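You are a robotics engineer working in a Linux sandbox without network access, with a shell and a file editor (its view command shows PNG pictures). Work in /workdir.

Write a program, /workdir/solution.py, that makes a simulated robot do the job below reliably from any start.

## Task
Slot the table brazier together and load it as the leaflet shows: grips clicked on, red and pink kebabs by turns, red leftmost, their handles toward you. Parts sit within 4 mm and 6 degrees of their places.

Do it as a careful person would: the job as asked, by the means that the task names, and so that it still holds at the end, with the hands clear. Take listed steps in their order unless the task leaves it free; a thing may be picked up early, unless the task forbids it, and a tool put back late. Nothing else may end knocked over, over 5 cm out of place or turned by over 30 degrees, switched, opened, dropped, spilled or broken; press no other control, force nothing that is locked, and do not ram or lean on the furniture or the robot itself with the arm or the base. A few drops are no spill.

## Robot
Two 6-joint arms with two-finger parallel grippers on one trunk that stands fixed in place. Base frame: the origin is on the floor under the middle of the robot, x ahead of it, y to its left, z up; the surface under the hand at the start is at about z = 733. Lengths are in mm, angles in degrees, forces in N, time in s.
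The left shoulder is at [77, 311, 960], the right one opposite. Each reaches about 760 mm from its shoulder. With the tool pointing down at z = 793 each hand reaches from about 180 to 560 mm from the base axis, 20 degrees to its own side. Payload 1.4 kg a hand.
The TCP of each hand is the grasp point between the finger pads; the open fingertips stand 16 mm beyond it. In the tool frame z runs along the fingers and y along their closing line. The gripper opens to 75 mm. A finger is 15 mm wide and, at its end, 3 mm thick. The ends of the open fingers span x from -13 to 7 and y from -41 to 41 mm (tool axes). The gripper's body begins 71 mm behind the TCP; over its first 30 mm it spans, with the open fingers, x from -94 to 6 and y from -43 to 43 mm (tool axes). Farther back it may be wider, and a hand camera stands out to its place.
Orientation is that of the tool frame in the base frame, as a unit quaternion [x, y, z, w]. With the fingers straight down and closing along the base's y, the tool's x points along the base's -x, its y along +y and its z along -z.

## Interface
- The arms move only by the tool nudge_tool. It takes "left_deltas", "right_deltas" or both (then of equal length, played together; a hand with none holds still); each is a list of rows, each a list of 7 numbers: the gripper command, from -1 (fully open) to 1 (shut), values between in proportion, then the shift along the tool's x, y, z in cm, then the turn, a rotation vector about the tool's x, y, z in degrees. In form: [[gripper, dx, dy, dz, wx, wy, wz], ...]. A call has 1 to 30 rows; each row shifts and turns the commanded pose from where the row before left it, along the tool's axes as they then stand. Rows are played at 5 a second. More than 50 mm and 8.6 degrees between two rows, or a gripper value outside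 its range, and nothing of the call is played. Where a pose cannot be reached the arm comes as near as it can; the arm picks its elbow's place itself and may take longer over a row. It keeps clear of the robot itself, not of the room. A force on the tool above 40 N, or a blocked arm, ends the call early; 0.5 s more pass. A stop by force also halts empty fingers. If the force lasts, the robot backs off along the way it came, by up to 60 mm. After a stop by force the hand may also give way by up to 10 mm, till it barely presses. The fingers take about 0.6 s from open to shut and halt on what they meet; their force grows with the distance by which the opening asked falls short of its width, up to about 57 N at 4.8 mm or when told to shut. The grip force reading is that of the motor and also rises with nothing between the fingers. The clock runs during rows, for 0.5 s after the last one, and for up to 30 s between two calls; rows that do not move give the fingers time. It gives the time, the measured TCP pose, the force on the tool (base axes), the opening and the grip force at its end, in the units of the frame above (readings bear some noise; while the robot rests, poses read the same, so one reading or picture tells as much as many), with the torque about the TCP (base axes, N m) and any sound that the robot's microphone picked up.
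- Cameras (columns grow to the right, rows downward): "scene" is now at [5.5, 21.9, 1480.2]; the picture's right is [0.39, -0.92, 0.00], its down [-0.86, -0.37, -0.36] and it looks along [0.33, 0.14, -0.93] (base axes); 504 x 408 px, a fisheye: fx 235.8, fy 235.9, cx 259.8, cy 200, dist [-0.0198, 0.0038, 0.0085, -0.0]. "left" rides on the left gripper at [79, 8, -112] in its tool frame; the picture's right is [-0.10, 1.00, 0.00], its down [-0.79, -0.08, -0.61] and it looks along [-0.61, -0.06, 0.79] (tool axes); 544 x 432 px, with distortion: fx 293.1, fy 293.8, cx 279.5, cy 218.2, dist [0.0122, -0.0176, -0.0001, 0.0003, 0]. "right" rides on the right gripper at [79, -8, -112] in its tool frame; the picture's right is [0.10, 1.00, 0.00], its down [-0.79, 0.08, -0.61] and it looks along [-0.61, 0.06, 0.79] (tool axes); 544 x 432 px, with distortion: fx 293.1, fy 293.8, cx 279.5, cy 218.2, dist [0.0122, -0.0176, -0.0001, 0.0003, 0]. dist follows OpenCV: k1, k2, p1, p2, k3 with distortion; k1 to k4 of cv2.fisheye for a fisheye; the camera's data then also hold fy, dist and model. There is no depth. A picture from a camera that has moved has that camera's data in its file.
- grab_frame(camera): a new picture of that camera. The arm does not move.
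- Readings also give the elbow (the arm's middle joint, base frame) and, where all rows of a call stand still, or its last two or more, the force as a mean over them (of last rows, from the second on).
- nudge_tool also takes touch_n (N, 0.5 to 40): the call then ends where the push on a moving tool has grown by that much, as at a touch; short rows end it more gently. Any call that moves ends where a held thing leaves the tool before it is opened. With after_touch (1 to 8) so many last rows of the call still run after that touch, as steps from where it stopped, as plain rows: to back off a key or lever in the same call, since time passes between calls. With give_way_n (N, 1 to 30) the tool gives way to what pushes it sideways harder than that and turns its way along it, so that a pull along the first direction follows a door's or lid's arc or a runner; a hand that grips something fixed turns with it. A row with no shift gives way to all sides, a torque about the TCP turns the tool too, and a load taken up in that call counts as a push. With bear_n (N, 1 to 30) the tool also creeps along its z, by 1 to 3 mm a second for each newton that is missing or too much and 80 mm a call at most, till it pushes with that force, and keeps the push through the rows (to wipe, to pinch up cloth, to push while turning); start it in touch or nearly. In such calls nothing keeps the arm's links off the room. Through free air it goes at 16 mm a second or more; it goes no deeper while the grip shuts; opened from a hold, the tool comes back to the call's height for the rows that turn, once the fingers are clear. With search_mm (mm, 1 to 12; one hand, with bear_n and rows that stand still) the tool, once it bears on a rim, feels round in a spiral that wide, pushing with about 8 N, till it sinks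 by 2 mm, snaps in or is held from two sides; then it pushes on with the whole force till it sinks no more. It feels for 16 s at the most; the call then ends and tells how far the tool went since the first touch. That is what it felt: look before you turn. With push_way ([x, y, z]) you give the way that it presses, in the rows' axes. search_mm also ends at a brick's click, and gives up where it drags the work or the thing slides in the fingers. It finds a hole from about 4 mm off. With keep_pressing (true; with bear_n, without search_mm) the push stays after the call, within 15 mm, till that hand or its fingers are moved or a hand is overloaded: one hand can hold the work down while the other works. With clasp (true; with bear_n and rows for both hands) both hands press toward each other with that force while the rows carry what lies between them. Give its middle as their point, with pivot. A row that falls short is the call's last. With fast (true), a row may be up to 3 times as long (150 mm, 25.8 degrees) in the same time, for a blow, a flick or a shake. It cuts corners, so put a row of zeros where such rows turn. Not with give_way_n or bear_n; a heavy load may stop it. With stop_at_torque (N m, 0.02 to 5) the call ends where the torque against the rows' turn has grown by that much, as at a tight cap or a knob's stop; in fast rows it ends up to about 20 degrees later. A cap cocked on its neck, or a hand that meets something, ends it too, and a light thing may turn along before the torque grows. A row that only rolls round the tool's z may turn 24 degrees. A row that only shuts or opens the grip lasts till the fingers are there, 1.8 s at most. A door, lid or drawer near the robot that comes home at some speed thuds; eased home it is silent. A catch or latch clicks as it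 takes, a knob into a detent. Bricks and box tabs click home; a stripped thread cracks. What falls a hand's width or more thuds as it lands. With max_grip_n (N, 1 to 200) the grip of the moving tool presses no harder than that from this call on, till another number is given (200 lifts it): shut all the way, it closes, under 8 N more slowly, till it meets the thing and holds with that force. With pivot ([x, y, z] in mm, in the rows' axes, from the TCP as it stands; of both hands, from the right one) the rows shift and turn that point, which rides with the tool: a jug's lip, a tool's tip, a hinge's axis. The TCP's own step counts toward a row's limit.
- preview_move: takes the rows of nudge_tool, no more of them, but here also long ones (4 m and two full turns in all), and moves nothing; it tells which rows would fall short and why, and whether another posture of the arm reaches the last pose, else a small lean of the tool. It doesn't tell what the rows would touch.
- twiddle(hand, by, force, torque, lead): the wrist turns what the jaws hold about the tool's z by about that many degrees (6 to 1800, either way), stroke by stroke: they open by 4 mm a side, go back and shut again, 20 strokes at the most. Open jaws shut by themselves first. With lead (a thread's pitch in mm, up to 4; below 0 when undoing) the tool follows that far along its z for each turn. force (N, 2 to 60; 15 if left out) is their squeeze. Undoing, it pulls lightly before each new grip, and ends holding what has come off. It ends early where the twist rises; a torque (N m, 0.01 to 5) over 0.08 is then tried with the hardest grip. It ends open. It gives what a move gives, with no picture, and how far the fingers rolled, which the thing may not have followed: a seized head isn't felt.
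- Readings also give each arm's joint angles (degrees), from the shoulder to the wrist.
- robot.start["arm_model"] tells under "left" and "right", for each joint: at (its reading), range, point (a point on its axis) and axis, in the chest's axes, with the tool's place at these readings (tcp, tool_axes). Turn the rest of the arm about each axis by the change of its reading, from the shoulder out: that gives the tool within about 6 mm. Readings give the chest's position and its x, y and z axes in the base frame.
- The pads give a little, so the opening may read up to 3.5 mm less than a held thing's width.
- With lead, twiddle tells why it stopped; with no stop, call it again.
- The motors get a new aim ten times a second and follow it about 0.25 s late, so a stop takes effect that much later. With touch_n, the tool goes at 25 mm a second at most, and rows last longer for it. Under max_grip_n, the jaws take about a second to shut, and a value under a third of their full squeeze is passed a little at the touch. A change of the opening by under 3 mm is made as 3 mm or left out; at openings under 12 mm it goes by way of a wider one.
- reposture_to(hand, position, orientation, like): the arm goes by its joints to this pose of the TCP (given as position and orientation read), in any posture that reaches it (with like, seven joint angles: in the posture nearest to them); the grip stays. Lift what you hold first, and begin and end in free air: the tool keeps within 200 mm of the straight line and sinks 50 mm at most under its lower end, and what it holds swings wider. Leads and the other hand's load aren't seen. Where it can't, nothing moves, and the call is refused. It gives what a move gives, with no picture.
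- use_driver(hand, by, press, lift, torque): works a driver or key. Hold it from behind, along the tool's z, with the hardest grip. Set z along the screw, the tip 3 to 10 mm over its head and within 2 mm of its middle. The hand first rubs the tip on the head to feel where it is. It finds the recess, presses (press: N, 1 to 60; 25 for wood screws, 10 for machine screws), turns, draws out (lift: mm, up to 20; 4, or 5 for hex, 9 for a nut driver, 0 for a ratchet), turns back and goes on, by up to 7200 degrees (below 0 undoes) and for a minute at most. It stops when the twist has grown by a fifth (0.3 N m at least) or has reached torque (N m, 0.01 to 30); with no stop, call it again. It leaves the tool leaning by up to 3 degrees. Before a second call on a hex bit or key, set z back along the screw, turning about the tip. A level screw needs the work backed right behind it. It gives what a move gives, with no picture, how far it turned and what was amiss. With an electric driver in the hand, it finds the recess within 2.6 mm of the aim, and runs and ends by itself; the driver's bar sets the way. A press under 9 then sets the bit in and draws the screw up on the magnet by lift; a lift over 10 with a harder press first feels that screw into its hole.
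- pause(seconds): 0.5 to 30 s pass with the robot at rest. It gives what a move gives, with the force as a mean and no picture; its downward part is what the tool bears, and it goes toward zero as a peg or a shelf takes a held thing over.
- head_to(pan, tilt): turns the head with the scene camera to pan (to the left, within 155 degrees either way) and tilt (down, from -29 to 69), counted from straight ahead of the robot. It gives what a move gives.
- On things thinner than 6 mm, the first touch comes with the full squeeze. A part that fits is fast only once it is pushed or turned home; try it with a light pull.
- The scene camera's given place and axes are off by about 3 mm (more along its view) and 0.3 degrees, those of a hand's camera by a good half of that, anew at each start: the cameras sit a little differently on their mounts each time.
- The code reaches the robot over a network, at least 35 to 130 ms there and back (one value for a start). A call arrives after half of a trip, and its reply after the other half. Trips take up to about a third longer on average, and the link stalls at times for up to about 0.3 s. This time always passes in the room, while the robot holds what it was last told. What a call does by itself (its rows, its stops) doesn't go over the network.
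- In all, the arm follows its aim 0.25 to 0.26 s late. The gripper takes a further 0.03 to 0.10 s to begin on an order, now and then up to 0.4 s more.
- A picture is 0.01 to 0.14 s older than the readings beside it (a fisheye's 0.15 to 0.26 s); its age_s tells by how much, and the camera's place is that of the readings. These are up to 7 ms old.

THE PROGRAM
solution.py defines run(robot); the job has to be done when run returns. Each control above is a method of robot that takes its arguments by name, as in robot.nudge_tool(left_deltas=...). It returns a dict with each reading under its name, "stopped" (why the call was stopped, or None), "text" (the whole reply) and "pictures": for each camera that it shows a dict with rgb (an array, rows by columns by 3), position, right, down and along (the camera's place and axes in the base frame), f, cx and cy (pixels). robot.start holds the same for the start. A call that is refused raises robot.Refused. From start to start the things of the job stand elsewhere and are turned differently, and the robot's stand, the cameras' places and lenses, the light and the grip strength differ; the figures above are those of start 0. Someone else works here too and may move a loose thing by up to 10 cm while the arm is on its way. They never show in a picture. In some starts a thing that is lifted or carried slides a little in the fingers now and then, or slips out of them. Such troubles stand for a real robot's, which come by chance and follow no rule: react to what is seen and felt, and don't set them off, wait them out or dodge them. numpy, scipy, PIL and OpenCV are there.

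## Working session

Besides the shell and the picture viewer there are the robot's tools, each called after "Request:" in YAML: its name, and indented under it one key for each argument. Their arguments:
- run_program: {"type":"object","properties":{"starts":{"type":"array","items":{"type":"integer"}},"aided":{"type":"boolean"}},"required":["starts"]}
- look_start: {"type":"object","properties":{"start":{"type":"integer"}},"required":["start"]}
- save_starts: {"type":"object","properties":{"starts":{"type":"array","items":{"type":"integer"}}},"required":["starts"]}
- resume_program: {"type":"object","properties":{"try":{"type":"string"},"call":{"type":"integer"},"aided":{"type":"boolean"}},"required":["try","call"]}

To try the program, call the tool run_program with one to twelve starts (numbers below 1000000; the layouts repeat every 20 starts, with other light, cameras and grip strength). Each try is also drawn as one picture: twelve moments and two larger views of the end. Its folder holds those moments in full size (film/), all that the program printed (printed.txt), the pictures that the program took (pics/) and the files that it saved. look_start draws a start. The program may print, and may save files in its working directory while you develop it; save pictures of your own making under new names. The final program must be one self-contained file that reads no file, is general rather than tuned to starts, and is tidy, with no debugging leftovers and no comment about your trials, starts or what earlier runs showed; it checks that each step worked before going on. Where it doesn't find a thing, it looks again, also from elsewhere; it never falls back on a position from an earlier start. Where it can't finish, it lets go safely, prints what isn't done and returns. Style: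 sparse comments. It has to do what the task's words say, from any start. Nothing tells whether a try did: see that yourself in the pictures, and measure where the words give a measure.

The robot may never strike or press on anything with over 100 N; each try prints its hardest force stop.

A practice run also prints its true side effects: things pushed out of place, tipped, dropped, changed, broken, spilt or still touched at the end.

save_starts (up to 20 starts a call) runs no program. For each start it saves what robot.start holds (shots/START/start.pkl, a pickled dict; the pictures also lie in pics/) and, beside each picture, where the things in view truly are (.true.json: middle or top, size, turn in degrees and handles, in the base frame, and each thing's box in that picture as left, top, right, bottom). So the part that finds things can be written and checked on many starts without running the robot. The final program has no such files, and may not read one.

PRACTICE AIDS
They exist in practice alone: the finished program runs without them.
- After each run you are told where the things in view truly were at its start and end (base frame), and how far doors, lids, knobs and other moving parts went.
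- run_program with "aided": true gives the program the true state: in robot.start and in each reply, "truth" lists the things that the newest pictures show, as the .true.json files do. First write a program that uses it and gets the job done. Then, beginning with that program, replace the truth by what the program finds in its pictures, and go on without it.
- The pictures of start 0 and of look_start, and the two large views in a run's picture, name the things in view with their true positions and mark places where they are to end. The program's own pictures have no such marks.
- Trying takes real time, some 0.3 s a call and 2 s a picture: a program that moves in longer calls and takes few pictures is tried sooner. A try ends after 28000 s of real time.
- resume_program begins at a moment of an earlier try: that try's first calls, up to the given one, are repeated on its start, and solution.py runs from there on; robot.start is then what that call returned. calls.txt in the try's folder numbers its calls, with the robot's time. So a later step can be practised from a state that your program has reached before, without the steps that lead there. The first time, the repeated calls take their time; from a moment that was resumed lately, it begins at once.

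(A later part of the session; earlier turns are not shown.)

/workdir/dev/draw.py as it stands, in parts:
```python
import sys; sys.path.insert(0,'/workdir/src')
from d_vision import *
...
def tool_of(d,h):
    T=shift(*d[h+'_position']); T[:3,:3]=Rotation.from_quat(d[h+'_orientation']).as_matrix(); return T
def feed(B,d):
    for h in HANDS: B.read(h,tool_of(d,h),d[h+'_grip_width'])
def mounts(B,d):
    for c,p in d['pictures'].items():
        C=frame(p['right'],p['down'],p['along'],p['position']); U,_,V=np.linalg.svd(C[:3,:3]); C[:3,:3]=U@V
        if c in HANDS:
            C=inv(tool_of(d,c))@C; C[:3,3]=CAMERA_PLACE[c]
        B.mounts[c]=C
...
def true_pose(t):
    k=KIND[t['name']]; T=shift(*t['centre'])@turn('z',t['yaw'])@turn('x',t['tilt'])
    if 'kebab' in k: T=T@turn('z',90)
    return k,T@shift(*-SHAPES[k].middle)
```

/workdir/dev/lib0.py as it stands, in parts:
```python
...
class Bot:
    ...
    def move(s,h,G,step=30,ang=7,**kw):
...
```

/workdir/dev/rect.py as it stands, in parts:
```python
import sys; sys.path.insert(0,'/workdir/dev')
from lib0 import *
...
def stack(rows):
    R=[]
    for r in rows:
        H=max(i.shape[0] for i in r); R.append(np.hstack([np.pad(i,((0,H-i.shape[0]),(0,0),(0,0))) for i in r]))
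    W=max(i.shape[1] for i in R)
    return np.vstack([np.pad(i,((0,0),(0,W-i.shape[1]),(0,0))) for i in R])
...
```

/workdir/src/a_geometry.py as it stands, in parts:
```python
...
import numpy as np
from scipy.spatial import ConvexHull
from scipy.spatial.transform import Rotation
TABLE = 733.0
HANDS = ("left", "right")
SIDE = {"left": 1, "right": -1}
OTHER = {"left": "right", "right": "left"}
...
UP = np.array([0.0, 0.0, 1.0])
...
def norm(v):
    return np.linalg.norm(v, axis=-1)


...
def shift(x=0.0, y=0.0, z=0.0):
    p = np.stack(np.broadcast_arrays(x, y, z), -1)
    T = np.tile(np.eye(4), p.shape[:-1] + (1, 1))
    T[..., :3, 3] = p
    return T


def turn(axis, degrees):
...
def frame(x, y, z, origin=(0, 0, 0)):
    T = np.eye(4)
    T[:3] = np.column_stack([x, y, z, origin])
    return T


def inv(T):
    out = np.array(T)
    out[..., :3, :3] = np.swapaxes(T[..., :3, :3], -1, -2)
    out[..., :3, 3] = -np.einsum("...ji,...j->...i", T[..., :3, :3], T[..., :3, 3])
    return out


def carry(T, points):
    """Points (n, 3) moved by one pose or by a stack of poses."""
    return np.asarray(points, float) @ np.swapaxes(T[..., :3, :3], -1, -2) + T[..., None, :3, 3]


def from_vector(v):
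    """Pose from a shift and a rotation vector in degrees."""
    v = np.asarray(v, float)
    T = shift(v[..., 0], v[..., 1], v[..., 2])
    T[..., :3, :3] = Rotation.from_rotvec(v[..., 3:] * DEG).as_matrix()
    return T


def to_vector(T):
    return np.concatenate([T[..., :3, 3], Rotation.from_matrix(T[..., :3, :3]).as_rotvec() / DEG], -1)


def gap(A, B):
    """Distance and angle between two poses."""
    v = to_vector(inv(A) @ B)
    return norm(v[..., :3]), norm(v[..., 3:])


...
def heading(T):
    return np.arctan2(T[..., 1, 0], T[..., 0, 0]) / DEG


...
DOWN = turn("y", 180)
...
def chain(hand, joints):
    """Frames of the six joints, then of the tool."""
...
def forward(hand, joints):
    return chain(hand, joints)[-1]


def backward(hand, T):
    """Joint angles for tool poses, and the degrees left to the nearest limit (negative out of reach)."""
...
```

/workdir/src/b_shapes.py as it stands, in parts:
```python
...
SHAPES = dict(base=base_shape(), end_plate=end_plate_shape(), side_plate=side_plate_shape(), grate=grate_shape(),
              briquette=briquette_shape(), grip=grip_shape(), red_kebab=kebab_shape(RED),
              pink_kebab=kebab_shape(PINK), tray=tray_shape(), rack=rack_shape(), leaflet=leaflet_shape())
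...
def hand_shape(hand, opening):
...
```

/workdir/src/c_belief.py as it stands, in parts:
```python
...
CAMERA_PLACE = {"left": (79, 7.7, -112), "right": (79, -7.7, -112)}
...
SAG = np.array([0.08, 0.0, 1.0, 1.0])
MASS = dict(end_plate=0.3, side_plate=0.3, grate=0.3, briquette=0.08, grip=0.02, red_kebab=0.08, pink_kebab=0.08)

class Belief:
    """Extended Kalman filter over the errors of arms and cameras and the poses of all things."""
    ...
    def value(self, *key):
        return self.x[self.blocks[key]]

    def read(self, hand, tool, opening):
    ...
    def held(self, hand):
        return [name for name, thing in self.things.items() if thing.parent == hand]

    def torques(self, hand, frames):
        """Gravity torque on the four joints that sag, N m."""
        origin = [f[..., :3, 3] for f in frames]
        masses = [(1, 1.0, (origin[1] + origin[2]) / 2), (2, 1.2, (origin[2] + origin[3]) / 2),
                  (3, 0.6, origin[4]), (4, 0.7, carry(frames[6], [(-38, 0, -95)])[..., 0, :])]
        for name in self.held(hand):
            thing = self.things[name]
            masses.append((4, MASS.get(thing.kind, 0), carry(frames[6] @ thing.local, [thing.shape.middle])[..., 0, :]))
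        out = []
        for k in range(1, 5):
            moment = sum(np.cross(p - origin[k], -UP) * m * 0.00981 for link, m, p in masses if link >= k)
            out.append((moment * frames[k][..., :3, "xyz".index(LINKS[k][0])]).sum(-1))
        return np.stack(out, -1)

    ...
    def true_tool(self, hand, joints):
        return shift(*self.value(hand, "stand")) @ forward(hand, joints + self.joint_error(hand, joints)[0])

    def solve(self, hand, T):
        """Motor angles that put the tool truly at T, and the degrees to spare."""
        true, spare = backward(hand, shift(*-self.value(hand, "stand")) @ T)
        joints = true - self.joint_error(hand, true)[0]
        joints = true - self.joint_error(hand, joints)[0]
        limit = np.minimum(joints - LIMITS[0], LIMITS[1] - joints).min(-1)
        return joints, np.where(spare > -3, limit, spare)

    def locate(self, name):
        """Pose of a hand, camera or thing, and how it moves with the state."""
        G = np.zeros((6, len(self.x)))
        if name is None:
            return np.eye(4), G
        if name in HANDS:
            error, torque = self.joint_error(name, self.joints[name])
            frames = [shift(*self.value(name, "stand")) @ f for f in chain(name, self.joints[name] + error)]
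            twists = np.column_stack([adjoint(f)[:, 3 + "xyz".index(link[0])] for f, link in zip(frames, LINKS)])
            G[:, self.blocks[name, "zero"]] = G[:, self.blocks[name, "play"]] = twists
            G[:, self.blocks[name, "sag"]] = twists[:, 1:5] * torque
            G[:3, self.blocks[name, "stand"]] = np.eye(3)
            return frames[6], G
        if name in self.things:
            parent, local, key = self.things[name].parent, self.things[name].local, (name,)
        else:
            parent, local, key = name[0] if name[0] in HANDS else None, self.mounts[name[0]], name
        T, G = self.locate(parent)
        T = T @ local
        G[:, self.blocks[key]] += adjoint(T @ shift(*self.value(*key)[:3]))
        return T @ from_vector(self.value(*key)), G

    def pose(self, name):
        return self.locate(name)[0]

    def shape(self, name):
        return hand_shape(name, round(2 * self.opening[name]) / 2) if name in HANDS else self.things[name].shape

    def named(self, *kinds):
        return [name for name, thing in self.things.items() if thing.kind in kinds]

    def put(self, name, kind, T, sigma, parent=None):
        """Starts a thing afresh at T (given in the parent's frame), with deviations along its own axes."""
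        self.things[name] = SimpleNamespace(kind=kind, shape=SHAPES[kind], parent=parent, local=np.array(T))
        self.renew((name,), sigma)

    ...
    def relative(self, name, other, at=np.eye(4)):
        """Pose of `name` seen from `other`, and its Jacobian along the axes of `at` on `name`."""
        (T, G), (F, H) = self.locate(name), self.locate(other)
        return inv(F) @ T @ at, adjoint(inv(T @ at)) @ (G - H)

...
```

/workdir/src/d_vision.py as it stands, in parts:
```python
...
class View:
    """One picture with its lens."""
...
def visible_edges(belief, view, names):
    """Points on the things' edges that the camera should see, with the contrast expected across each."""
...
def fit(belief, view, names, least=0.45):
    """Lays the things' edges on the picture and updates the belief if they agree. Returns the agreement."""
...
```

```bash
cd /workdir; df -h . | tail -1; ls runs/005_start14/pics | head -8; python3 - <<'E'
p='src/c_belief.py'; s=open(p).read()
s=s.replace("carry(frames[6] @ thing.local, [thing.shape.middle])[..., 0, :]))","carry(frames[6] @ thing.local, [SHAPES[thing.kind].middle])[..., 0, :]))")
s=s.replace("""        return hand_shape(name, round(2 * self.opening[name]) / 2) if name in HANDS else self.things[name].shape
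""","""        if name in HANDS:
            return hand_shape(name, round(4 * self.opening[name]) / 4)
        return SHAPES[self.things[name].kind]
""")
s=s.replace("SimpleNamespace(kind=kind, shape=SHAPES[kind], parent","SimpleNamespace(kind=kind, parent")
open(p,'w').write(s)
E
cat > src/f_motion.py <<'E'
from e_search import *  # DEV


# ---------------------------------------------------------------- motion

class Setback(Exception):
    """A step did not work out; the job looks again and retries."""


PARKED = {hand: shift(170, 540 * SIDE[hand], 1010) @ turn("z", 55 * SIDE[hand]) @ DOWN for hand in HANDS}
ARM_RADII = np.array([55, 55, 55, 50, 48, 45, 42, 40, 38, 36])


def arm_spheres(frames):
    o = [f[..., :3, 3] for f in frames]
    motor = o[4] + 75 * frames[4][..., :3, 2]
    return np.stack([(2 * o[1] + o[2]) / 3, (o[1] + 2 * o[2]) / 3, o[2], (3 * o[2] + o[3]) / 4, (o[2] + o[3]) / 2,
                     (o[2] + 3 * o[3]) / 4, o[3], (o[3] + o[4]) / 2, o[4], motor], -2)


def distance_to(belief, names, points, reach=60.0):
    """Distance from each point to the nearest of the things; exact only below `reach`."""
    flat = points.reshape(-1, 3).astype(np.float32)
    out = np.full(len(flat), reach, np.float32)
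    for name in names:
        s, T = belief.shape(name), inv(belief.pose(name)).astype(np.float32)
        local = flat @ T[:3, :3].T + T[:3, 3]
        near = np.flatnonzero(((local > s.corners.min(0) - reach) & (local < s.corners.max(0) + reach)).all(1))
        if len(near):
            heights = s.planes[:, :3].astype(np.float32) @ local[near].T + s.planes[:, 3:].astype(np.float32)
            ends = np.cumsum(s.counts)
            for a, b in zip(ends - s.counts, ends):
                out[near] = np.minimum(out[near], heights[a:b].max(0))
    return out.reshape(points.shape[:-1])


def clearance(belief, hand, tools, opening=None, ignore=(), loads=None, table=True, reach=40.0):
    """Least distance of the hand, its arm and what it holds from everything else, for each tool pose."""
    if loads is None:
        loads = {name: belief.relative(name, hand)[0] for name in belief.held(hand)}
    shape = hand_shape(hand, round(belief.opening[hand] if opening is None else opening))
    skin = np.vstack([shape.skin] + [carry(T, belief.shape(name).skin) for name, T in loads.items()])
    points = carry(tools, skin)
    names = [n for n in list(belief.things) + [OTHER[hand]] if n not in ignore and n not in belief.held(hand)
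             and n not in loads]
    least = distance_to(belief, names, points, reach).min(-1)
    if table:
        least = np.minimum(least, points[..., 2].min(-1) - TABLE)
    sparse = points[..., ::6, :]
    least = np.minimum(least, norm(sparse[..., :2] - (-10, 0)).min(-1) - 90)
    own = arm_spheres(chain(hand, backward(hand, tools)[0]))
    other = arm_spheres(chain(OTHER[hand], backward(OTHER[hand], belief.pose(OTHER[hand]))[0]))
    least = np.minimum(least, (distance_to(belief, names, own, 100.0) - ARM_RADII).min(-1))
    least = np.minimum(least, (norm(sparse[..., None, :] - other) - ARM_RADII).min((-1, -2)))
    return np.minimum(least, (norm(own[..., None, :] - other) - ARM_RADII - ARM_RADII[:, None]).min((-1, -2)))


def effort(hand, a, b):
    """Roughly the seconds that a move between two sets of joint angles takes."""
    A, B = forward(hand, a), forward(hand, b)
    return np.maximum(norm(A[..., :3, 3] - B[..., :3, 3]) / 200, norm(a - b) / 45)


def plan_path(belief, hand, goal, margin=22.0, ignore=()):
    """Motor angles from here to the goal by a lazy roadmap search, or None."""
    start = belief.joints[hand]
    ends = belief.true_tool(hand, np.array([start, goal]))
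    room = clearance(belief, hand, ends, ignore=ignore)

    def free(joints):
        tools = belief.true_tool(hand, joints)
        away = norm(tools[:, None, :3, 3] - ends[:, :3, 3])
        needed = np.minimum(margin, (room - 2.5 + 0.12 * away).min(1))
        return clearance(belief, hand, tools, ignore=ignore, reach=margin + 5) >= needed

    def joined(a, b):
        path = np.linspace(a, b, int(effort(hand, a, b) * 12) + 3)[1:-1]
        return free(path[::3]).all() and free(path).all()

    if joined(start, goal):
        return [goal]
    rng = np.random.default_rng(1)
    for count in (60, 250):
        share = np.r_[np.zeros(4), np.ones(4), np.clip(rng.uniform(-0.2, 1.2, count), 0, 1)]
        offsets = np.c_[rng.normal(-20, 50, count), rng.normal(0, 50, count), rng.uniform(0, 220, count)]
        offsets = np.vstack([np.outer([30, 60, 100, 150] * 2, UP), offsets])
        tilts = np.vstack([np.zeros((8, 6)), np.c_[np.zeros((count, 3)), rng.normal(0, count / 15 + 8, (count, 3))]])
        tools = shift(*offsets.T) @ belief.true_tool(hand, start + share[:, None] * (goal - start)) @ from_vector(tilts)
        nodes, spare = belief.solve(hand, tools)
        nodes = nodes[spare > 2]
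        nodes = np.vstack([start, goal, nodes[free(nodes)] if len(nodes) else nodes])
        cost = effort(hand, nodes[:, None], nodes[None]) + 0.3
        cost[0, 1] = cost[1, 0] = np.inf
        checked = set()
        while len(checked) < 150:
            length, before = dijkstra(np.where(np.isfinite(cost), cost, 0), indices=1, return_predecessors=True)
            if not np.isfinite(length[0]):
                break
            route = [0]
            while route[-1] != 1:
                route.append(before[route[-1]])
            for i, j in zip(route, route[1:]):
                if (i, j) not in checked:
                    checked.add((i, j))
                    if not joined(nodes[i], nodes[j]):
                        cost[i, j] = cost[j, i] = np.inf
                        break
            else:
                return list(nodes[route[1:]])
    return None


class Rig:
    """The robot's arms and cameras, tied to the belief."""

    def __init__(self, robot):
        self.robot, self.belief = robot, Belief()
        self.tool, self.command, self.asked, self.lead = {}, {}, {}, {}
        self.take(robot.start)
        for hand in HANDS:
            self.command[hand], self.asked[hand], self.lead[hand] = self.tool[hand], 75.0, np.zeros(6)

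    def take(self, reply):
        self.reply = reply
        for hand in HANDS:
            T = shift(*reply[hand + "_position"])
            T[:3, :3] = Rotation.from_quat(reply[hand + "_orientation"]).as_matrix()
            self.tool[hand] = T
            self.belief.read(hand, T, reply[hand + "_grip_width"])
        return reply

    def picture(self, camera):
        picture = self.robot.grab_frame(camera=camera)["pictures"][camera]
        if camera not in self.belief.mounts:
            C = frame(picture["right"], picture["down"], picture["along"], picture["position"])
            C[:3, :3] = Rotation.from_matrix(C[:3, :3]).as_matrix()
            if camera in HANDS:
                C = inv(self.tool[camera]) @ C
                if norm(C[:3, 3] - CAMERA_PLACE[camera]) < 4:
                    C[:3, 3] = CAMERA_PLACE[camera]
            self.belief.mounts[camera] = C
        return View(camera, picture)

    def play(self, hand, poses, rest=1, **options):
        """Sends the commanded poses as rows. Returns why the move was stopped, or None."""
        poses = np.concatenate([[self.command[hand]], poses] + [poses[-1:]] * rest)
        steps = to_vector(inv(poses[:-1]) @ poses[1:]) * (0.1, 0.1, 0.1, 1, 1, 1)
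        rows = np.c_[np.full(len(steps), 1 - self.asked[hand] / 37.5), steps].tolist()
        for k in range(0, len(rows), 30):
            reply = self.take(self.robot.nudge_tool(**{hand + "_deltas": rows[k:k + 30]}, **options))
            if reply["stopped"]:
                self.command[hand] = forward(hand, self.belief.joints[hand] + self.lead[hand])
                return reply["stopped"]
        self.command[hand] = poses[-1]
        return None

    def follow(self, hand, path, speed=220.0, **options):
        """Moves through motor angles, at `speed` mm/s at most."""
        knots = [backward(hand, self.command[hand])[0]] + [joints + self.lead[hand] for joints in path]
        dense = np.vstack([np.linspace(a, b, 30)[k > 0:] for k, (a, b) in enumerate(zip(knots, knots[1:]))])
        tools = forward(hand, dense)
        far, angle = gap(tools[:-1], tools[1:])
        rows = np.r_[0, np.cumsum(np.maximum(far / (speed / 5), angle / min(7.5, speed / 15)) + 1e-6)]
        steps = np.ones(int(rows[-1]) + 1)
        if len(steps) > 2:
            steps = np.r_[0.5, steps, 0.4]
        marks = np.cumsum(steps) * rows[-1] / steps.sum()
        poses = forward(hand, np.column_stack([np.interp(marks, rows, column) for column in dense.T]))
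        return self.play(hand, poses, **options)

    def settle(self, hand, T, within=1.0, tries=3):
        """Takes out what the soft joints leave between the tool and T."""
        for _ in range(tries):
            far, angle = gap(self.belief.pose(hand), T)
            if max(far, 3 * angle) < within:
                break
            lead = backward(hand, self.command[hand])[0] - self.belief.joints[hand]
            self.lead[hand] = np.clip(lead, -3, 3)
            if self.follow(hand, [self.belief.solve(hand, T)[0]], 60):
                raise Setback("the hand met something")

    def go(self, hand, T, within=None, margin=22.0, ignore=()):
        """Free move around everything."""
        goal, spare = self.belief.solve(hand, T)
        path = plan_path(self.belief, hand, goal, margin, ignore) if spare > 0 else None
        if path is None:
            raise Setback("no way there")
        if self.follow(hand, path, 180 if self.belief.held(hand) else 230):
            raise Setback("the move was stopped")
        if within:
            self.settle(hand, T, within)

    def glide(self, hand, T, speed=80.0, within=None, **options):
        """Straight move. Returns why it was stopped, or None."""
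        A = self.belief.pose(hand)
        step = to_vector(inv(A) @ T)
        shares = np.linspace(0, 1, int(norm(step[:3]) / 25 + norm(step[3:]) / 8) + 2)[1:]
        path, spare = self.belief.solve(hand, A @ from_vector(shares[:, None] * step))
        if spare.min() < -1:
            raise Setback("out of reach")
        stopped = self.follow(hand, list(path), speed, **options)
        if within and not stopped:
            self.settle(hand, T, within)
        return stopped

    def jaws(self, hand, opening, force=200):
        self.asked[hand] = float(np.clip(opening, 0, 75))
        self.play(hand, self.command[hand][None], rest=0, max_grip_n=force)
        return self.belief.opening[hand]
E
sed -i 's/^from scipy.spatial import ConvexHull/from scipy.sparse.csgraph import dijkstra\nfrom scipy.spatial import ConvexHull/' src/a_geometry.py
cat > src/e_search.py <<'E'
from d_vision import *  # DEV
E
cat > dev/rec.py <<'E'
import pickle,copy,os,time
class Recorder:
    "wraps the robot; logs calls and replies"
    def __init__(s,robot):
        s.r=robot; s.start=robot.start; s.Refused=robot.Refused; s.n=0; s.npic=0; s.f=open('log.pkl','ab'); s.truth=robot.start.get('truth')
        s.dump('start',{},robot.start)
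    def dump(s,name,kw,r):
        r=dict(r); r['pictures']={c:{k:v for k,v in p.items() if k!='rgb'} for c,p in (r.get('pictures') or {}).items()}
        pickle.dump((s.n,name,kw,r),s.f); s.f.flush()
    def __getattr__(s,name):
        f=getattr(s.r,name)
        def g(**kw):
            s.n+=1; r=f(**kw); s.dump(name,kw,r)
            if r.get('truth') is not None: s.truth=r['truth']
            return r
        return g
def load(run):
    out=[]
    with open(run+'/log.pkl','rb') as f:
        while True:
            try: out.append(pickle.load(f))
            except EOFError: return out
E
cat > solution.py <<'E'
import sys; sys.path[:0]=['/workdir/src','/workdir/dev']
from f_motion import *
from draw import true_pose
from rec import Recorder
import pickle
def run(robot):
    robot=Recorder(robot); R=Rig(robot); B=R.belief
    for i,t in enumerate(robot.start['truth']):
        k,T=true_pose(t); B.put(k+str(i),k,T,[1]*6)
    base=B.pose(B.named('base')[0])[:3,3]
    B.put('leaflet','leaflet',shift(base[0]+120,base[1],TABLE)@turn('z',-90),[1]*6)
    for h in HANDS: R.go(h,PARKED[h])
    R.take(robot.head_to(pan=0,tilt=58))
    shots=[]
    def shot(c):
        p=robot.grab_frame(camera=c); shots.append((c,p['pictures'][c],{k:v for k,v in R.reply.items() if k!='pictures'},p.get('truth'),dict(R.command)))
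    shot('scene')
    rng=np.random.default_rng(3)
    def P(n): return carry(B.pose(n),[B.shape(n).middle])[0]
    for h in HANDS:
        Bs=B.pose(B.named('base')[0]); s=SIDE[h]
        pts=[base]*5+list(carry(Bs,[[-122*s*np.sign(-Bs[1,0]),y,10] for y in(-80,80,-80,80)]))
        if h=='left': pts+=[P(n) for n in B.named('grate')*2+B.named('briquette')+B.named('end_plate')*2+B.named('side_plate')]
        else: pts+=[P(n) for n in B.named('grip')*3+B.named('red_kebab')+B.named('pink_kebab')[:2]+B.named('briquette')]
        for i,p in enumerate(pts):
            n=400; Rm=turn('z',rng.uniform(-110,110,n))@turn('y',rng.uniform(-45,20,n))@turn('x',rng.normal(0,15,n))@DOWN
            d=330 if i<5 else 235
            v=Rm[:,:3,:3]@[-np.sin(.33),0,np.cos(.33)]
            Rm[:,:3,3]=p-d*v-Rm[:,:3,:3]@np.array(CAMERA_PLACE[h],float)
            a,sp=B.solve(h,Rm); ok=np.flatnonzero(sp>5)[:40]
            if not len(ok): continue
            ok=ok[clearance(B,h,Rm[ok])>30]
            if not len(ok): continue
            k=ok[np.argmin(effort(h,B.joints[h],a[ok[:3]]))]
            try: R.go(h,Rm[k],margin=30)
            except Setback as e: print(i,e); continue
            shot(h)
        R.go(h,PARKED[h],margin=30)
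    pickle.dump((robot.start,shots),open('shots.pkl','wb')); print(len(shots),R.reply['clock'])
E
```

```text
/dev/vda        252G  1.7G   80G   3% /
000_left.json
000_left.png
000_right.json
000_right.png
000_scene.json
000_scene.png
008_left.json
008_left.png
```

Request:
run_program:
  starts: [2,9,18]
  aided: true

```text
start 2: the program ran to its end; ended at 132 s after 88 calls; force stops 0; side effects: none; picture: runs/008_start2/film.png
truly, at the start (base frame, mm): brazier base middle [454.0, 22.0, 747.0], turned -91.0 degrees; brazier end plate middle [500.0, 330.0, 801.0], turned -90.0 degrees; notched side plate middle [390.0, 330.0, 776.0], turned -90.0 degrees; brazier end plate middle [630.0, 291.0, 750.0], turned 16.0 degrees; notched side plate middle [445.0, 330.0, 776.0], turned -90.0 degrees; coal grate middle [290.0, 341.0, 749.0], turned 95.0 degrees; charcoal briquette middle [255.0, -1.0, 749.0], turned -130.0 degrees; charcoal briquette middle [251.0, -118.0, 749.0], turned 87.0 degrees; lamb cube kebab middle [434.0, -199.0, 751.0], turned -84.0 degrees; minced kebab middle [444.0, -293.0, 751.0], turned -84.0 degrees; lamb cube kebab middle [439.0, -246.0, 751.0], turned -84.0 degrees; minced kebab middle [458.0, -433.0, 751.0], turned -84.0 degrees; lamb cube kebab middle [453.0, -386.0, 751.0], turned -84.0 degrees; minced kebab middle [449.0, -340.0, 751.0], turned -84.0 degrees; wooden carrying grip middle [236.0, -213.0, 739.0], turned -39.0 degrees; wooden carrying grip middle [243.0, -406.0, 746.0], turned -109.0 degrees
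truly, at the end (base frame, mm): brazier base middle [454.0, 22.0, 747.0], turned -91.0 degrees; brazier end plate middle [500.0, 330.0, 801.0], turned -90.0 degrees; notched side plate middle [390.0, 330.0, 776.0], turned -90.0 degrees; brazier end plate middle [630.0, 291.0, 750.0], turned 16.0 degrees; notched side plate middle [445.0, 330.0, 776.0], turned -90.0 degrees; coal grate middle [290.0, 341.0, 749.0], turned 95.0 degrees; charcoal briquette middle [255.0, -1.0, 749.0], turned -130.0 degrees; charcoal briquette middle [251.0, -118.0, 749.0], turned 87.0 degrees; lamb cube kebab middle [434.0, -199.0, 751.0], turned -84.0 degrees; minced kebab middle [444.0, -293.0, 751.0], turned -84.0 degrees; lamb cube kebab middle [439.0, -246.0, 751.0], turned -84.0 degrees; minced kebab middle [458.0, -433.0, 751.0], turned -84.0 degrees; lamb cube kebab middle [453.0, -386.0, 751.0], turned -84.0 degrees; minced kebab middle [449.0, -340.0, 751.0], turned -84.0 degrees; wooden carrying grip middle [236.0, -213.0, 739.0], turned -39.0 degrees; wooden carrying grip middle [243.0, -406.0, 746.0], turned -109.0 degrees
42 131.9

start 9: the program ran to its end; ended at 130 s after 84 calls; force stops 0; side effects: none; picture: runs/008_start9/film.png
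truly, at the start (base frame, mm): brazier base middle [524.0, 94.0, 747.0], turned 172.0 degrees; brazier end plate middle [550.0, 380.0, 801.0], turned -90.0 degrees; notched side plate middle [440.0, 380.0, 776.0], turned -90.0 degrees; brazier end plate middle [701.0, 368.0, 744.0], turned -15.0 degrees; notched side plate middle [495.0, 380.0, 776.0], turned -90.0 degrees; coal grate middle [313.0, 384.0, 749.0], turned -87.0 degrees; charcoal briquette middle [302.0, 96.0, 749.0], turned -4.0 degrees; charcoal briquette middle [398.0, -73.0, 749.0], turned -175.0 degrees; lamb cube kebab middle [500.0, -198.0, 751.0], turned -88.0 degrees; minced kebab middle [503.0, -292.0, 751.0], turned -88.0 degrees; lamb cube kebab middle [501.0, -245.0, 751.0], turned -88.0 degrees; minced kebab middle [507.0, -433.0, 751.0], turned -88.0 degrees; lamb cube kebab middle [506.0, -386.0, 751.0], turned -88.0 degrees; minced kebab middle [504.0, -339.0, 751.0], turned -88.0 degrees; wooden carrying grip middle [293.0, -184.0, 739.0], turned 33.0 degrees; wooden carrying grip middle [311.0, -321.0, 739.0], turned 110.0 degrees
truly, at the end (base frame, mm): brazier base middle [524.0, 94.0, 747.0], turned 172.0 degrees; brazier end plate middle [550.0, 380.0, 801.0], turned -90.0 degrees; notched side plate middle [440.0, 380.0, 776.0], turned -90.0 degrees; brazier end plate middle [701.0, 368.0, 744.0], turned -15.0 degrees; notched side plate middle [495.0, 380.0, 776.0], turned -90.0 degrees; coal grate middle [313.0, 384.0, 749.0], turned -87.0 degrees; charcoal briquette middle [302.0, 96.0, 749.0], turned -4.0 degrees; charcoal briquette middle [398.0, -73.0, 749.0], turned -175.0 degrees; lamb cube kebab middle [500.0, -198.0, 751.0], turned -88.0 degrees; minced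 kebab middle [503.0, -292.0, 751.0], turned -88.0 degrees; lamb cube kebab middle [501.0, -245.0, 751.0], turned -88.0 degrees; minced kebab middle [507.0, -433.0, 751.0], turned -88.0 degrees; lamb cube kebab middle [506.0, -386.0, 751.0], turned -88.0 degrees; minced kebab middle [504.0, -339.0, 751.0], turned -88.0 degrees; wooden carrying grip middle [293.0, -184.0, 739.0], turned 33.0 degrees; wooden carrying grip middle [311.0, -321.0, 739.0], turned 110.0 degrees
40 129.7

start 18: the program ran to its end; ended at 130 s after 84 calls; force stops 0; side effects: none; picture: runs/008_start18/film.png
truly, at the start (base frame, mm): brazier base middle [562.0, 18.0, 747.0], turned -91.0 degrees; brazier end plate middle [600.0, 330.0, 801.0], turned -90.0 degrees; notched side plate middle [490.0, 330.0, 776.0], turned -90.0 degrees; brazier end plate middle [717.0, 358.0, 753.0], turned -88.0 degrees; notched side plate middle [545.0, 330.0, 776.0], turned -90.0 degrees; coal grate middle [369.0, 251.0, 749.0], turned -95.0 degrees; charcoal briquette middle [370.0, 94.0, 749.0], turned 175.0 degrees; charcoal briquette middle [379.0, -13.0, 749.0], turned -48.0 degrees; lamb cube kebab middle [528.0, -222.0, 751.0], turned -95.0 degrees; minced kebab middle [520.0, -316.0, 751.0], turned -95.0 degrees; lamb cube kebab middle [524.0, -269.0, 751.0], turned -95.0 degrees; minced kebab middle [508.0, -456.0, 751.0], turned -95.0 degrees; lamb cube kebab middle [512.0, -410.0, 751.0], turned -95.0 degrees; minced kebab middle [516.0, -363.0, 751.0], turned -95.0 degrees; wooden carrying grip middle [319.0, -190.0, 739.0], turned 95.0 degrees; wooden carrying grip middle [328.0, -313.0, 746.0], turned -76.0 degrees
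truly, at the end (base frame, mm): brazier base middle [562.0, 18.0, 747.0], turned -91.0 degrees; brazier end plate middle [600.0, 330.0, 801.0], turned -90.0 degrees; notched side plate middle [490.0, 330.0, 776.0], turned -90.0 degrees; brazier end plate middle [717.0, 358.0, 753.0], turned -88.0 degrees; notched side plate middle [545.0, 330.0, 776.0], turned -90.0 degrees; coal grate middle [369.0, 251.0, 749.0], turned -95.0 degrees; charcoal briquette middle [370.0, 94.0, 749.0], turned 175.0 degrees; charcoal briquette middle [379.0, -13.0, 749.0], turned -48.0 degrees; lamb cube kebab middle [528.0, -222.0, 751.0], turned -95.0 degrees; minced kebab middle [520.0, -316.0, 751.0], turned -95.0 degrees; lamb cube kebab middle [524.0, -269.0, 751.0], turned -95.0 degrees; minced kebab middle [508.0, -456.0, 751.0], turned -95.0 degrees; lamb cube kebab middle [512.0, -410.0, 751.0], turned -95.0 degrees; minced kebab middle [516.0, -363.0, 751.0], turned -95.0 degrees; wooden carrying grip middle [319.0, -190.0, 739.0], turned 95.0 degrees; wooden carrying grip middle [328.0, -313.0, 746.0], turned -76.0 degrees
40 129.8
```

```bash
ls /workdir/runs
```

```text
002_start1
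003_start14
004_start14
005_start14
007_start14
008_start18
008_start2
008_start9
```

```bash
cd /workdir; cat > dev/t5.py <<'E'
from draw import *
import pickle
np.set_printoptions(precision=2,suppress=True,linewidth=170)
for s in (2,9,18):
    start,shots=pickle.load(open(f'/workdir/runs/008_start{s}/shots.pkl','rb'))
    for h in HANDS:
        S=[x for x in shots if x[0]==h]
        A=np.array([backward(h,tool_of(x[2],h))[0] for x in S]); C=np.array([backward(h,x[4][h])[0] for x in S])
        e=(A-C)[1:]; sg=np.sign(np.diff(C,axis=0))
        co=[np.linalg.lstsq(np.c_[np.ones(len(e)),sg[:,j]],e[:,j],rcond=None)[0] for j in range(6)]
        co=np.array(co); res=e-co[:,0]-co[:,1]*sg
        Cg=np.array([frame(x[1]['right'],x[1]['down'],x[1]['along'],x[1]['position']) for x in S])
        M=to_vector(inv(np.array([tool_of(x[2],h) for x in S]))@Cg)
        W=Cg[:,:3,3]-carry(np.array([tool_of(x[2],h) for x in S]),[CAMERA_PLACE[h]])[:,0]
        print(s,h,'mean',co[:,0],'fric',co[:,1],'res',res.std(0),'tcp err',norm(forward(h,A)[:,:3,3]-forward(h,C)[:,:3,3]).mean().round(1),'\n      cam std',M.std(0),'world',W.mean(0),W.std(0))
E
python3 dev/t5.py
cat > dev/t6.py <<'E'
from draw import *
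import pickle,sys,time
np.set_printoptions(precision=2,suppress=True,linewidth=170)
def setup(s):
    start,shots=pickle.load(open(f'/workdir/runs/008_start{s}/shots.pkl','rb'))
    B=Belief(); feed(B,start); mounts(B,start); p=shots[0][1]; mounts(B,dict(pictures=dict(scene=p)))
    for i,t in enumerate(start['truth']):
        k,T=true_pose(t); sg=[.5,.5,.2,.05,.05,.4]
        if 'plate' in k: sg=[.5,.5,.3,.5,.2,.4]
        if k in('base','grate','briquette','grip'): T[2,3]+=TABLE-carry(T,SHAPES[k].corners)[:,2].min()
        if t['tilt']>45: sg=[.5,.5,.5,.4,.4,.4]
        if 'kebab' in k: sg=[1,.5,.5,3,1,.4]
        B.put(k+str(i),k,T,sg)
    sp=min(B.named('side_plate'),key=lambda n:B.pose(n)[0,3])
    B.put('rack','rack',shift(*B.pose(sp)[:2,3],TABLE)@turn('z',-90),[1]*6)
    kb=B.named('red_kebab','pink_kebab')
    B.put('tray','tray',shift(*np.mean([carry(B.pose(n),[[-35,0,0]])[0] for n in kb],0)[:2],TABLE)@turn('z',heading(B.pose(kb[0]))),[.5,.5,.3,.1,.1,.4])
    return B,shots
if __name__=='__main__':
  for s in map(int,sys.argv[1:]):
    B,shots=setup(s); keep=[]
    for i,(c,p,rep,_,_) in enumerate(shots):
        feed(B,rep); v=View(c,p)
        if c in HANDS and i%1==0 and sum(k[0]==c for k in keep)<4: fit(B,v,[c])
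        names=[n for n in B.things if n!='rack']
        E=visible_edges(B,v,names); out=[]
        w=np.bincount(E.owner,E.count*np.where(norm(E.contrast)>0,1,.3),len(names))
        if sum(k[0]==c for k in keep)<2: r=fit(B,v,[n for n in names if B.things[n].kind in('base','grate','briquette','end_plate')]); out.append(f'ALL {r.quality:.2f}')
        for k in np.argsort(-w):
            if w[k]<3: break
            n=names[k]; r=fit(B,v,[n])
            out.append(f'{n[:2]+n[3]}{n[-1]} {r.seen:.0f}/{r.quality*100:.0f}/{getattr(r,"step",0):.1f}')
        print(i,c[0],' '.join(out[:7]))
        keep.append((c,p,pickle.dumps(B)))
    for h in HANDS: print(h,*[B.value(h,p) for p in ARM_ERRORS if p!='play'])
    print(B.value('scene','mount'))
    print({n[:2]+n[-1]:B.value(n).round(1).tolist() for n in B.things})
    pickle.dump(keep,open(f'/workdir/v/keep{s}.pk','wb'))
E
cd dev; python3 t6.py 9
```

```text
2 left mean [-0.09 -0.13  0.18 -0.13 -0.03 -0.01] fric [-0.01 -0.17 -0.13 -0.2  -0.24 -0.21] res [0.12 0.12 0.14 0.17 0.16 0.17] tcp err 1.5 
      cam std [0.54 0.35 0.24 0.07 0.12 0.07] world [ 0.36  0.03 -1.34] [0.22 0.2  0.19]
2 right mean [-2.97  2.14 -2.69  1.83 -0.58 -0.67] fric [-1.34  0.05  0.55 -0.44 -0.29 -0.86] res [3.67 2.77 3.72 2.45 1.6  1.89] tcp err 18.9 
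      cam std [0.23 0.38 0.17 0.08 0.07 0.05] world [-0.5  -0.34  0.14] [0.17 0.23 0.14]
9 left mean [-0.03 -0.03  0.21 -0.1  -0.07 -0.02] fric [-0.01 -0.18 -0.16 -0.27 -0.27 -0.34] res [0.11 0.29 0.43 0.32 0.14 0.19] tcp err 2.0 
      cam std [0.47 0.53 0.18 0.06 0.06 0.06] world [-0.12 -0.38 -1.63] [0.25 0.27 0.18]
9 right mean [-0.01 -0.09  0.16 -0.05 -0.15  0.13] fric [-0.04 -0.28 -0.28 -0.37 -0.21 -0.29] res [0.16 0.14 0.17 0.26 0.11 0.22] tcp err 2.0 
      cam std [0.29 0.2  0.26 0.08 0.05 0.06] world [-0.44  0.38  0.05] [0.21 0.16 0.15]
18 left mean [-0.06 -0.19  0.24 -0.12 -0.03  0.03] fric [-0.03 -0.18 -0.22 -0.26 -0.22 -0.16] res [0.11 0.31 0.7  0.4  0.1  0.18] tcp err 1.8 
      cam std [0.58 0.58 0.25 0.05 0.05 0.05] world [-0.45  0.15 -1.41] [0.24 0.27 0.21]
18 right mean [ 0.04 -0.11  0.21 -0.04 -0.01 -0.09] fric [-0.02 -0.2  -0.26 -0.26 -0.26 -0.36] res [0.11 0.2  0.28 0.28 0.13 0.21] tcp err 1.8 
      cam std [0.18 0.41 0.16 0.07 0.04 0.06] world [0.45 0.24 0.15] [0.23 0.2  0.16]
0 s ALL 0.91 grt5 65/95/0.3 en_3 12/83/0.2 bae0 10/82/0.8 en_1 13/76/0.3 brq6 8/98/0.4 brq7 6/98/0.2
1 l ALL 0.79 bae0 19/68/0.4 brq7 17/98/0.7 brq6 18/93/1.2 grp4 12/87/2.6 grp5 9/99/1.7 re_8 14/69/1.2
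2 l ALL 0.69 bae0 17/66/0.7 en_1 25/76/0.9 sie4 23/96/1.9 sie2 14/93/1.2
3 l bae0 12/65/0.7 brq7 12/98/2.5 en_3 9/59/1.8 sie4 20/75/1.4 en_1 13/45/0.4 sie2 16/67/1.4
4 l bae0 19/90/1.8 brq7 17/98/2.3 grp5 10/93/0.9 grp4 11/83/0.3 brq6 11/100/0.7 re_8 11/51/0.3 re_0 9/55/0.6
5 l en_3 14/55/2.5 bae0 13/55/1.6 brq7 15/90/2.8 re_8 14/46/1.1 sie4 18/72/1.4 re_0 12/71/0.8 en_1 4/36/0.2
6 l grt5 74/78/2.3 bae0 13/79/1.0 sie2 29/92/1.3 sie4 12/80/1.0
7 l grt5 16/92/0.6 brq6 22/91/3.3 bae0 17/70/1.1 brq7 10/34/0.4
8 l grt5 67/65/2.1 sie4 25/91/1.8 bae0 12/42/1.2 sie2 19/87/1.1
9 l brq7 29/90/2.0 bae0 24/47/1.3 brq6 13/100/1.7 sie4 14/85/2.0 grt5 7/59/0.5 sie2 22/88/1.1
10 l grt5 137/83/2.8 sie4 19/79/1.2 sie2 50/88/1.9 en_1 7/95/1.8
11 l grt5 144/85/2.7 sie2 47/88/1.2 sie4 29/79/1.5 en_1 15/93/0.9 en_3 5/87/1.3 bae0 4/58/0.6
12 l brq6 21/89/2.3 bae0 16/76/1.5
13 l brq7 26/95/1.0 bae0 15/67/0.5 re_8 19/67/1.0 brq6 13/99/1.4 re_0 13/54/1.5 tryy 13/56/0.3 en_1 12/74/1.0
14 l en_3 40/49/1.4 grt5 26/31/1.8 en_1 34/66/3.0 sie2 40/94/1.3 sie4 35/96/0.2
15 l en_3 44/61/2.3 bae0 8/55/0.7 en_1 4/15/0.4
16 l en_1 47/70/1.4 en_3 24/64/1.4 grt5 19/79/1.1 sie2 43/88/1.4 bae0 14/40/0.5 sie4 38/93/0.3 brq7 12/96/0.4
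17 l grt5 129/61/4.9 en_1 29/19/0.6 sie2 54/42/0.4 sie4 36/51/0.5 bae0 9/29/0.1
18 l grt5 42/51/4.0 sie4 63/84/2.2 sie2 48/87/0.8 en_1 33/84/1.3 en_3 19/48/0.7 brq6 18/93/0.9 bae0 12/41/0.3
19 r ALL 0.64 bae0 18/68/0.5 sie4 36/43/1.3 en_3 16/68/0.6 grt5 10/67/0.4 en_1 20/59/0.4 sie2 23/56/0.5
20 r ALL 0.43 grt5 80/42/2.3 bae0 19/90/1.8 en_3 21/69/0.9 brq6 16/18/0.2 sie2 21/75/0.4 en_1 10/63/0.2
21 r grt5 70/41/1.6 bae0 24/81/2.1 en_3 14/73/1.3 brq6 18/18/0.2 en_1 16/62/0.2 sie4 17/62/0.4
22 r grt5 82/39/3.3 bae0 21/88/1.0 en_3 21/61/0.8 brq6 17/15/0.6 en_1 19/67/0.3
23 r bae0 22/79/0.6 en_3 14/40/0.9 grt5 13/37/0.5 brq6 15/15/0.2 en_1 13/68/0.4 sie2 21/65/0.4 sie4 21/69/0.6
24 r en_3 20/68/0.7 bae0 9/82/2.1 sie2 14/54/0.8 sie4 13/53/0.2
25 r bae0 19/86/2.1 en_3 19/52/0.3 grt5 11/32/1.0 en_1 10/52/0.4
26 r bae0 18/92/1.2 en_3 10/79/0.7 sie4 17/66/0.6
27 r re_2 20/54/1.5 grp5 13/43/1.9 pik3 14/49/1.3 grp4 10/19/0.6 re_8 12/37/0.4 pik9 10/30/0.8 tryy 20/33/1.4
28 r re_2 19/21/0.9 pik3 19/26/0.5 pik9 16/19/1.4 grp5 10/20/0.9 grp4 13/29/0.7 re_8 7/12/1.0 re_0 9/20/1.0
29 r re_0 21/29/1.0 re_8 22/39/0.7 grp4 16/31/0.5 brq7 20/45/2.6 pik9 13/13/1.4 bae0 9/19/0.0 sie4 15/28/0.4
30 r re_2 22/30/2.6 pik3 22/24/0.8 grt5 14/26/1.1 grp5 16/25/1.4 pik9 18/18/1.7 brq7 17/94/5.4 grp4 13/69/2.2
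31 r re_8 17/61/1.2 grp4 13/34/0.2 re_0 16/90/1.3 brq7 12/41/0.4 bae0 7/39/0.4 tryy 11/50/0.6
32 r grp5 14/65/2.1 pik1 19/37/2.4 re_2 16/53/0.7 re_8 15/43/1.0 pik3 14/73/1.0 re_0 14/55/1.2 pik9 8/84/0.8
33 r re_0 29/41/2.4 re_8 26/17/1.2 brq7 15/97/4.5 grt5 12/30/1.0 grp4 12/83/2.7 bae0 8/31/0.2 tryy 19/57/1.7
34 r pik9 29/62/2.8 re_0 26/49/2.7 re_8 23/40/0.4 grp4 9/35/1.2 brq7 7/100/0.9 tryy 18/31/0.2 bae0 4/64/0.5
35 r pik1 28/12/0.3 re_2 24/8/0.7 pik3 22/21/1.4 en_3 12/61/1.7 pik9 18/50/1.7 grp4 12/58/1.9 re_0 15/37/0.6
36 r grt5 19/62/0.8 re_0 23/49/1.2 re_8 21/58/0.9 bae0 12/20/0.2 brq7 17/56/1.9 pik9 17/36/0.3 brq6 12/65/0.3
37 r pik1 20/21/1.0 tryy 11/71/1.9
38 r grt5 56/37/2.6 brq6 20/100/1.6 sie4 23/28/0.7 bae0 9/10/0.5 en_1 19/51/0.8 sie2 12/48/0.5
39 r brq7 19/83/2.4 bae0 14/33/0.4 brq6 15/70/2.4 sie4 10/39/0.1
left [ 0.68 -1.13  1.17  2.61 -2.03 -6.49] [ 0.04 -0.23 -0.09  0.12] [11.36  7.66 -2.6 ] [ 0.28  1.21  0.05 -0.05 -0.03  0.08]
right [ 0.19 -0.82 -0.6  -1.9  -0.22  0.36] [ 0.01  0.26 -1.22 -0.  ] [-3.44 -5.99  2.01] [ 0.85 -1.35  1.63 -0.08 -0.05  0.08]
[ 0.62 -3.7  -0.82 -0.45 -0.05  0.05]
{'ba0': [-1.2, 0.4, 1.3, -0.0, 0.0, -0.1], 'en1': [0.1, -0.3, -0.7, -0.1, -0.0, 0.0], 'si2': [-0.5, -0.4, -0.1, -0.5, 0.1, -0.1], 'en3': [0.4, -2.0, 0.9, 0.2, -0.1, -0.7], 'si4': [-0.1, -0.5, -0.3, -0.4, 0.2, 0.0], 'gr5': [-0.1, 0.0, 0.0, -0.2, -0.1, 0.1], 'br6': [-0.6, 0.3, 0.2, 0.0, 0.0, 0.0], 'br7': [-0.6, -0.7, -0.7, -0.0, -0.0, 0.2], 're8': [0.4, 0.0, 0.0, -0.6, -0.8, -0.0], 'pi9': [0.4, 0.1, -0.1, 4.1, -0.6, -0.0], 're0': [0.4, -0.1, -0.1, 0.5, -0.5, 0.0], 'pi1': [0.4, -0.0, 0.2, 0.6, 0.7, -0.1], 're2': [-0.5, 0.2, -0.0, -1.0, -0.1, -0.2], 'pi3': [0.3, -0.2, 0.2, -2.2, -0.5, 0.3], 'gr4': [-0.6, -0.6, 0.7, 0.3, 0.0, 0.1], 'rak': [0.0, 0.0, 0.0, 0.0, 0.0, 0.0],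 'try': [-0.6, -0.1, -0.1, 0.0, 0.1, 0.0]}
```

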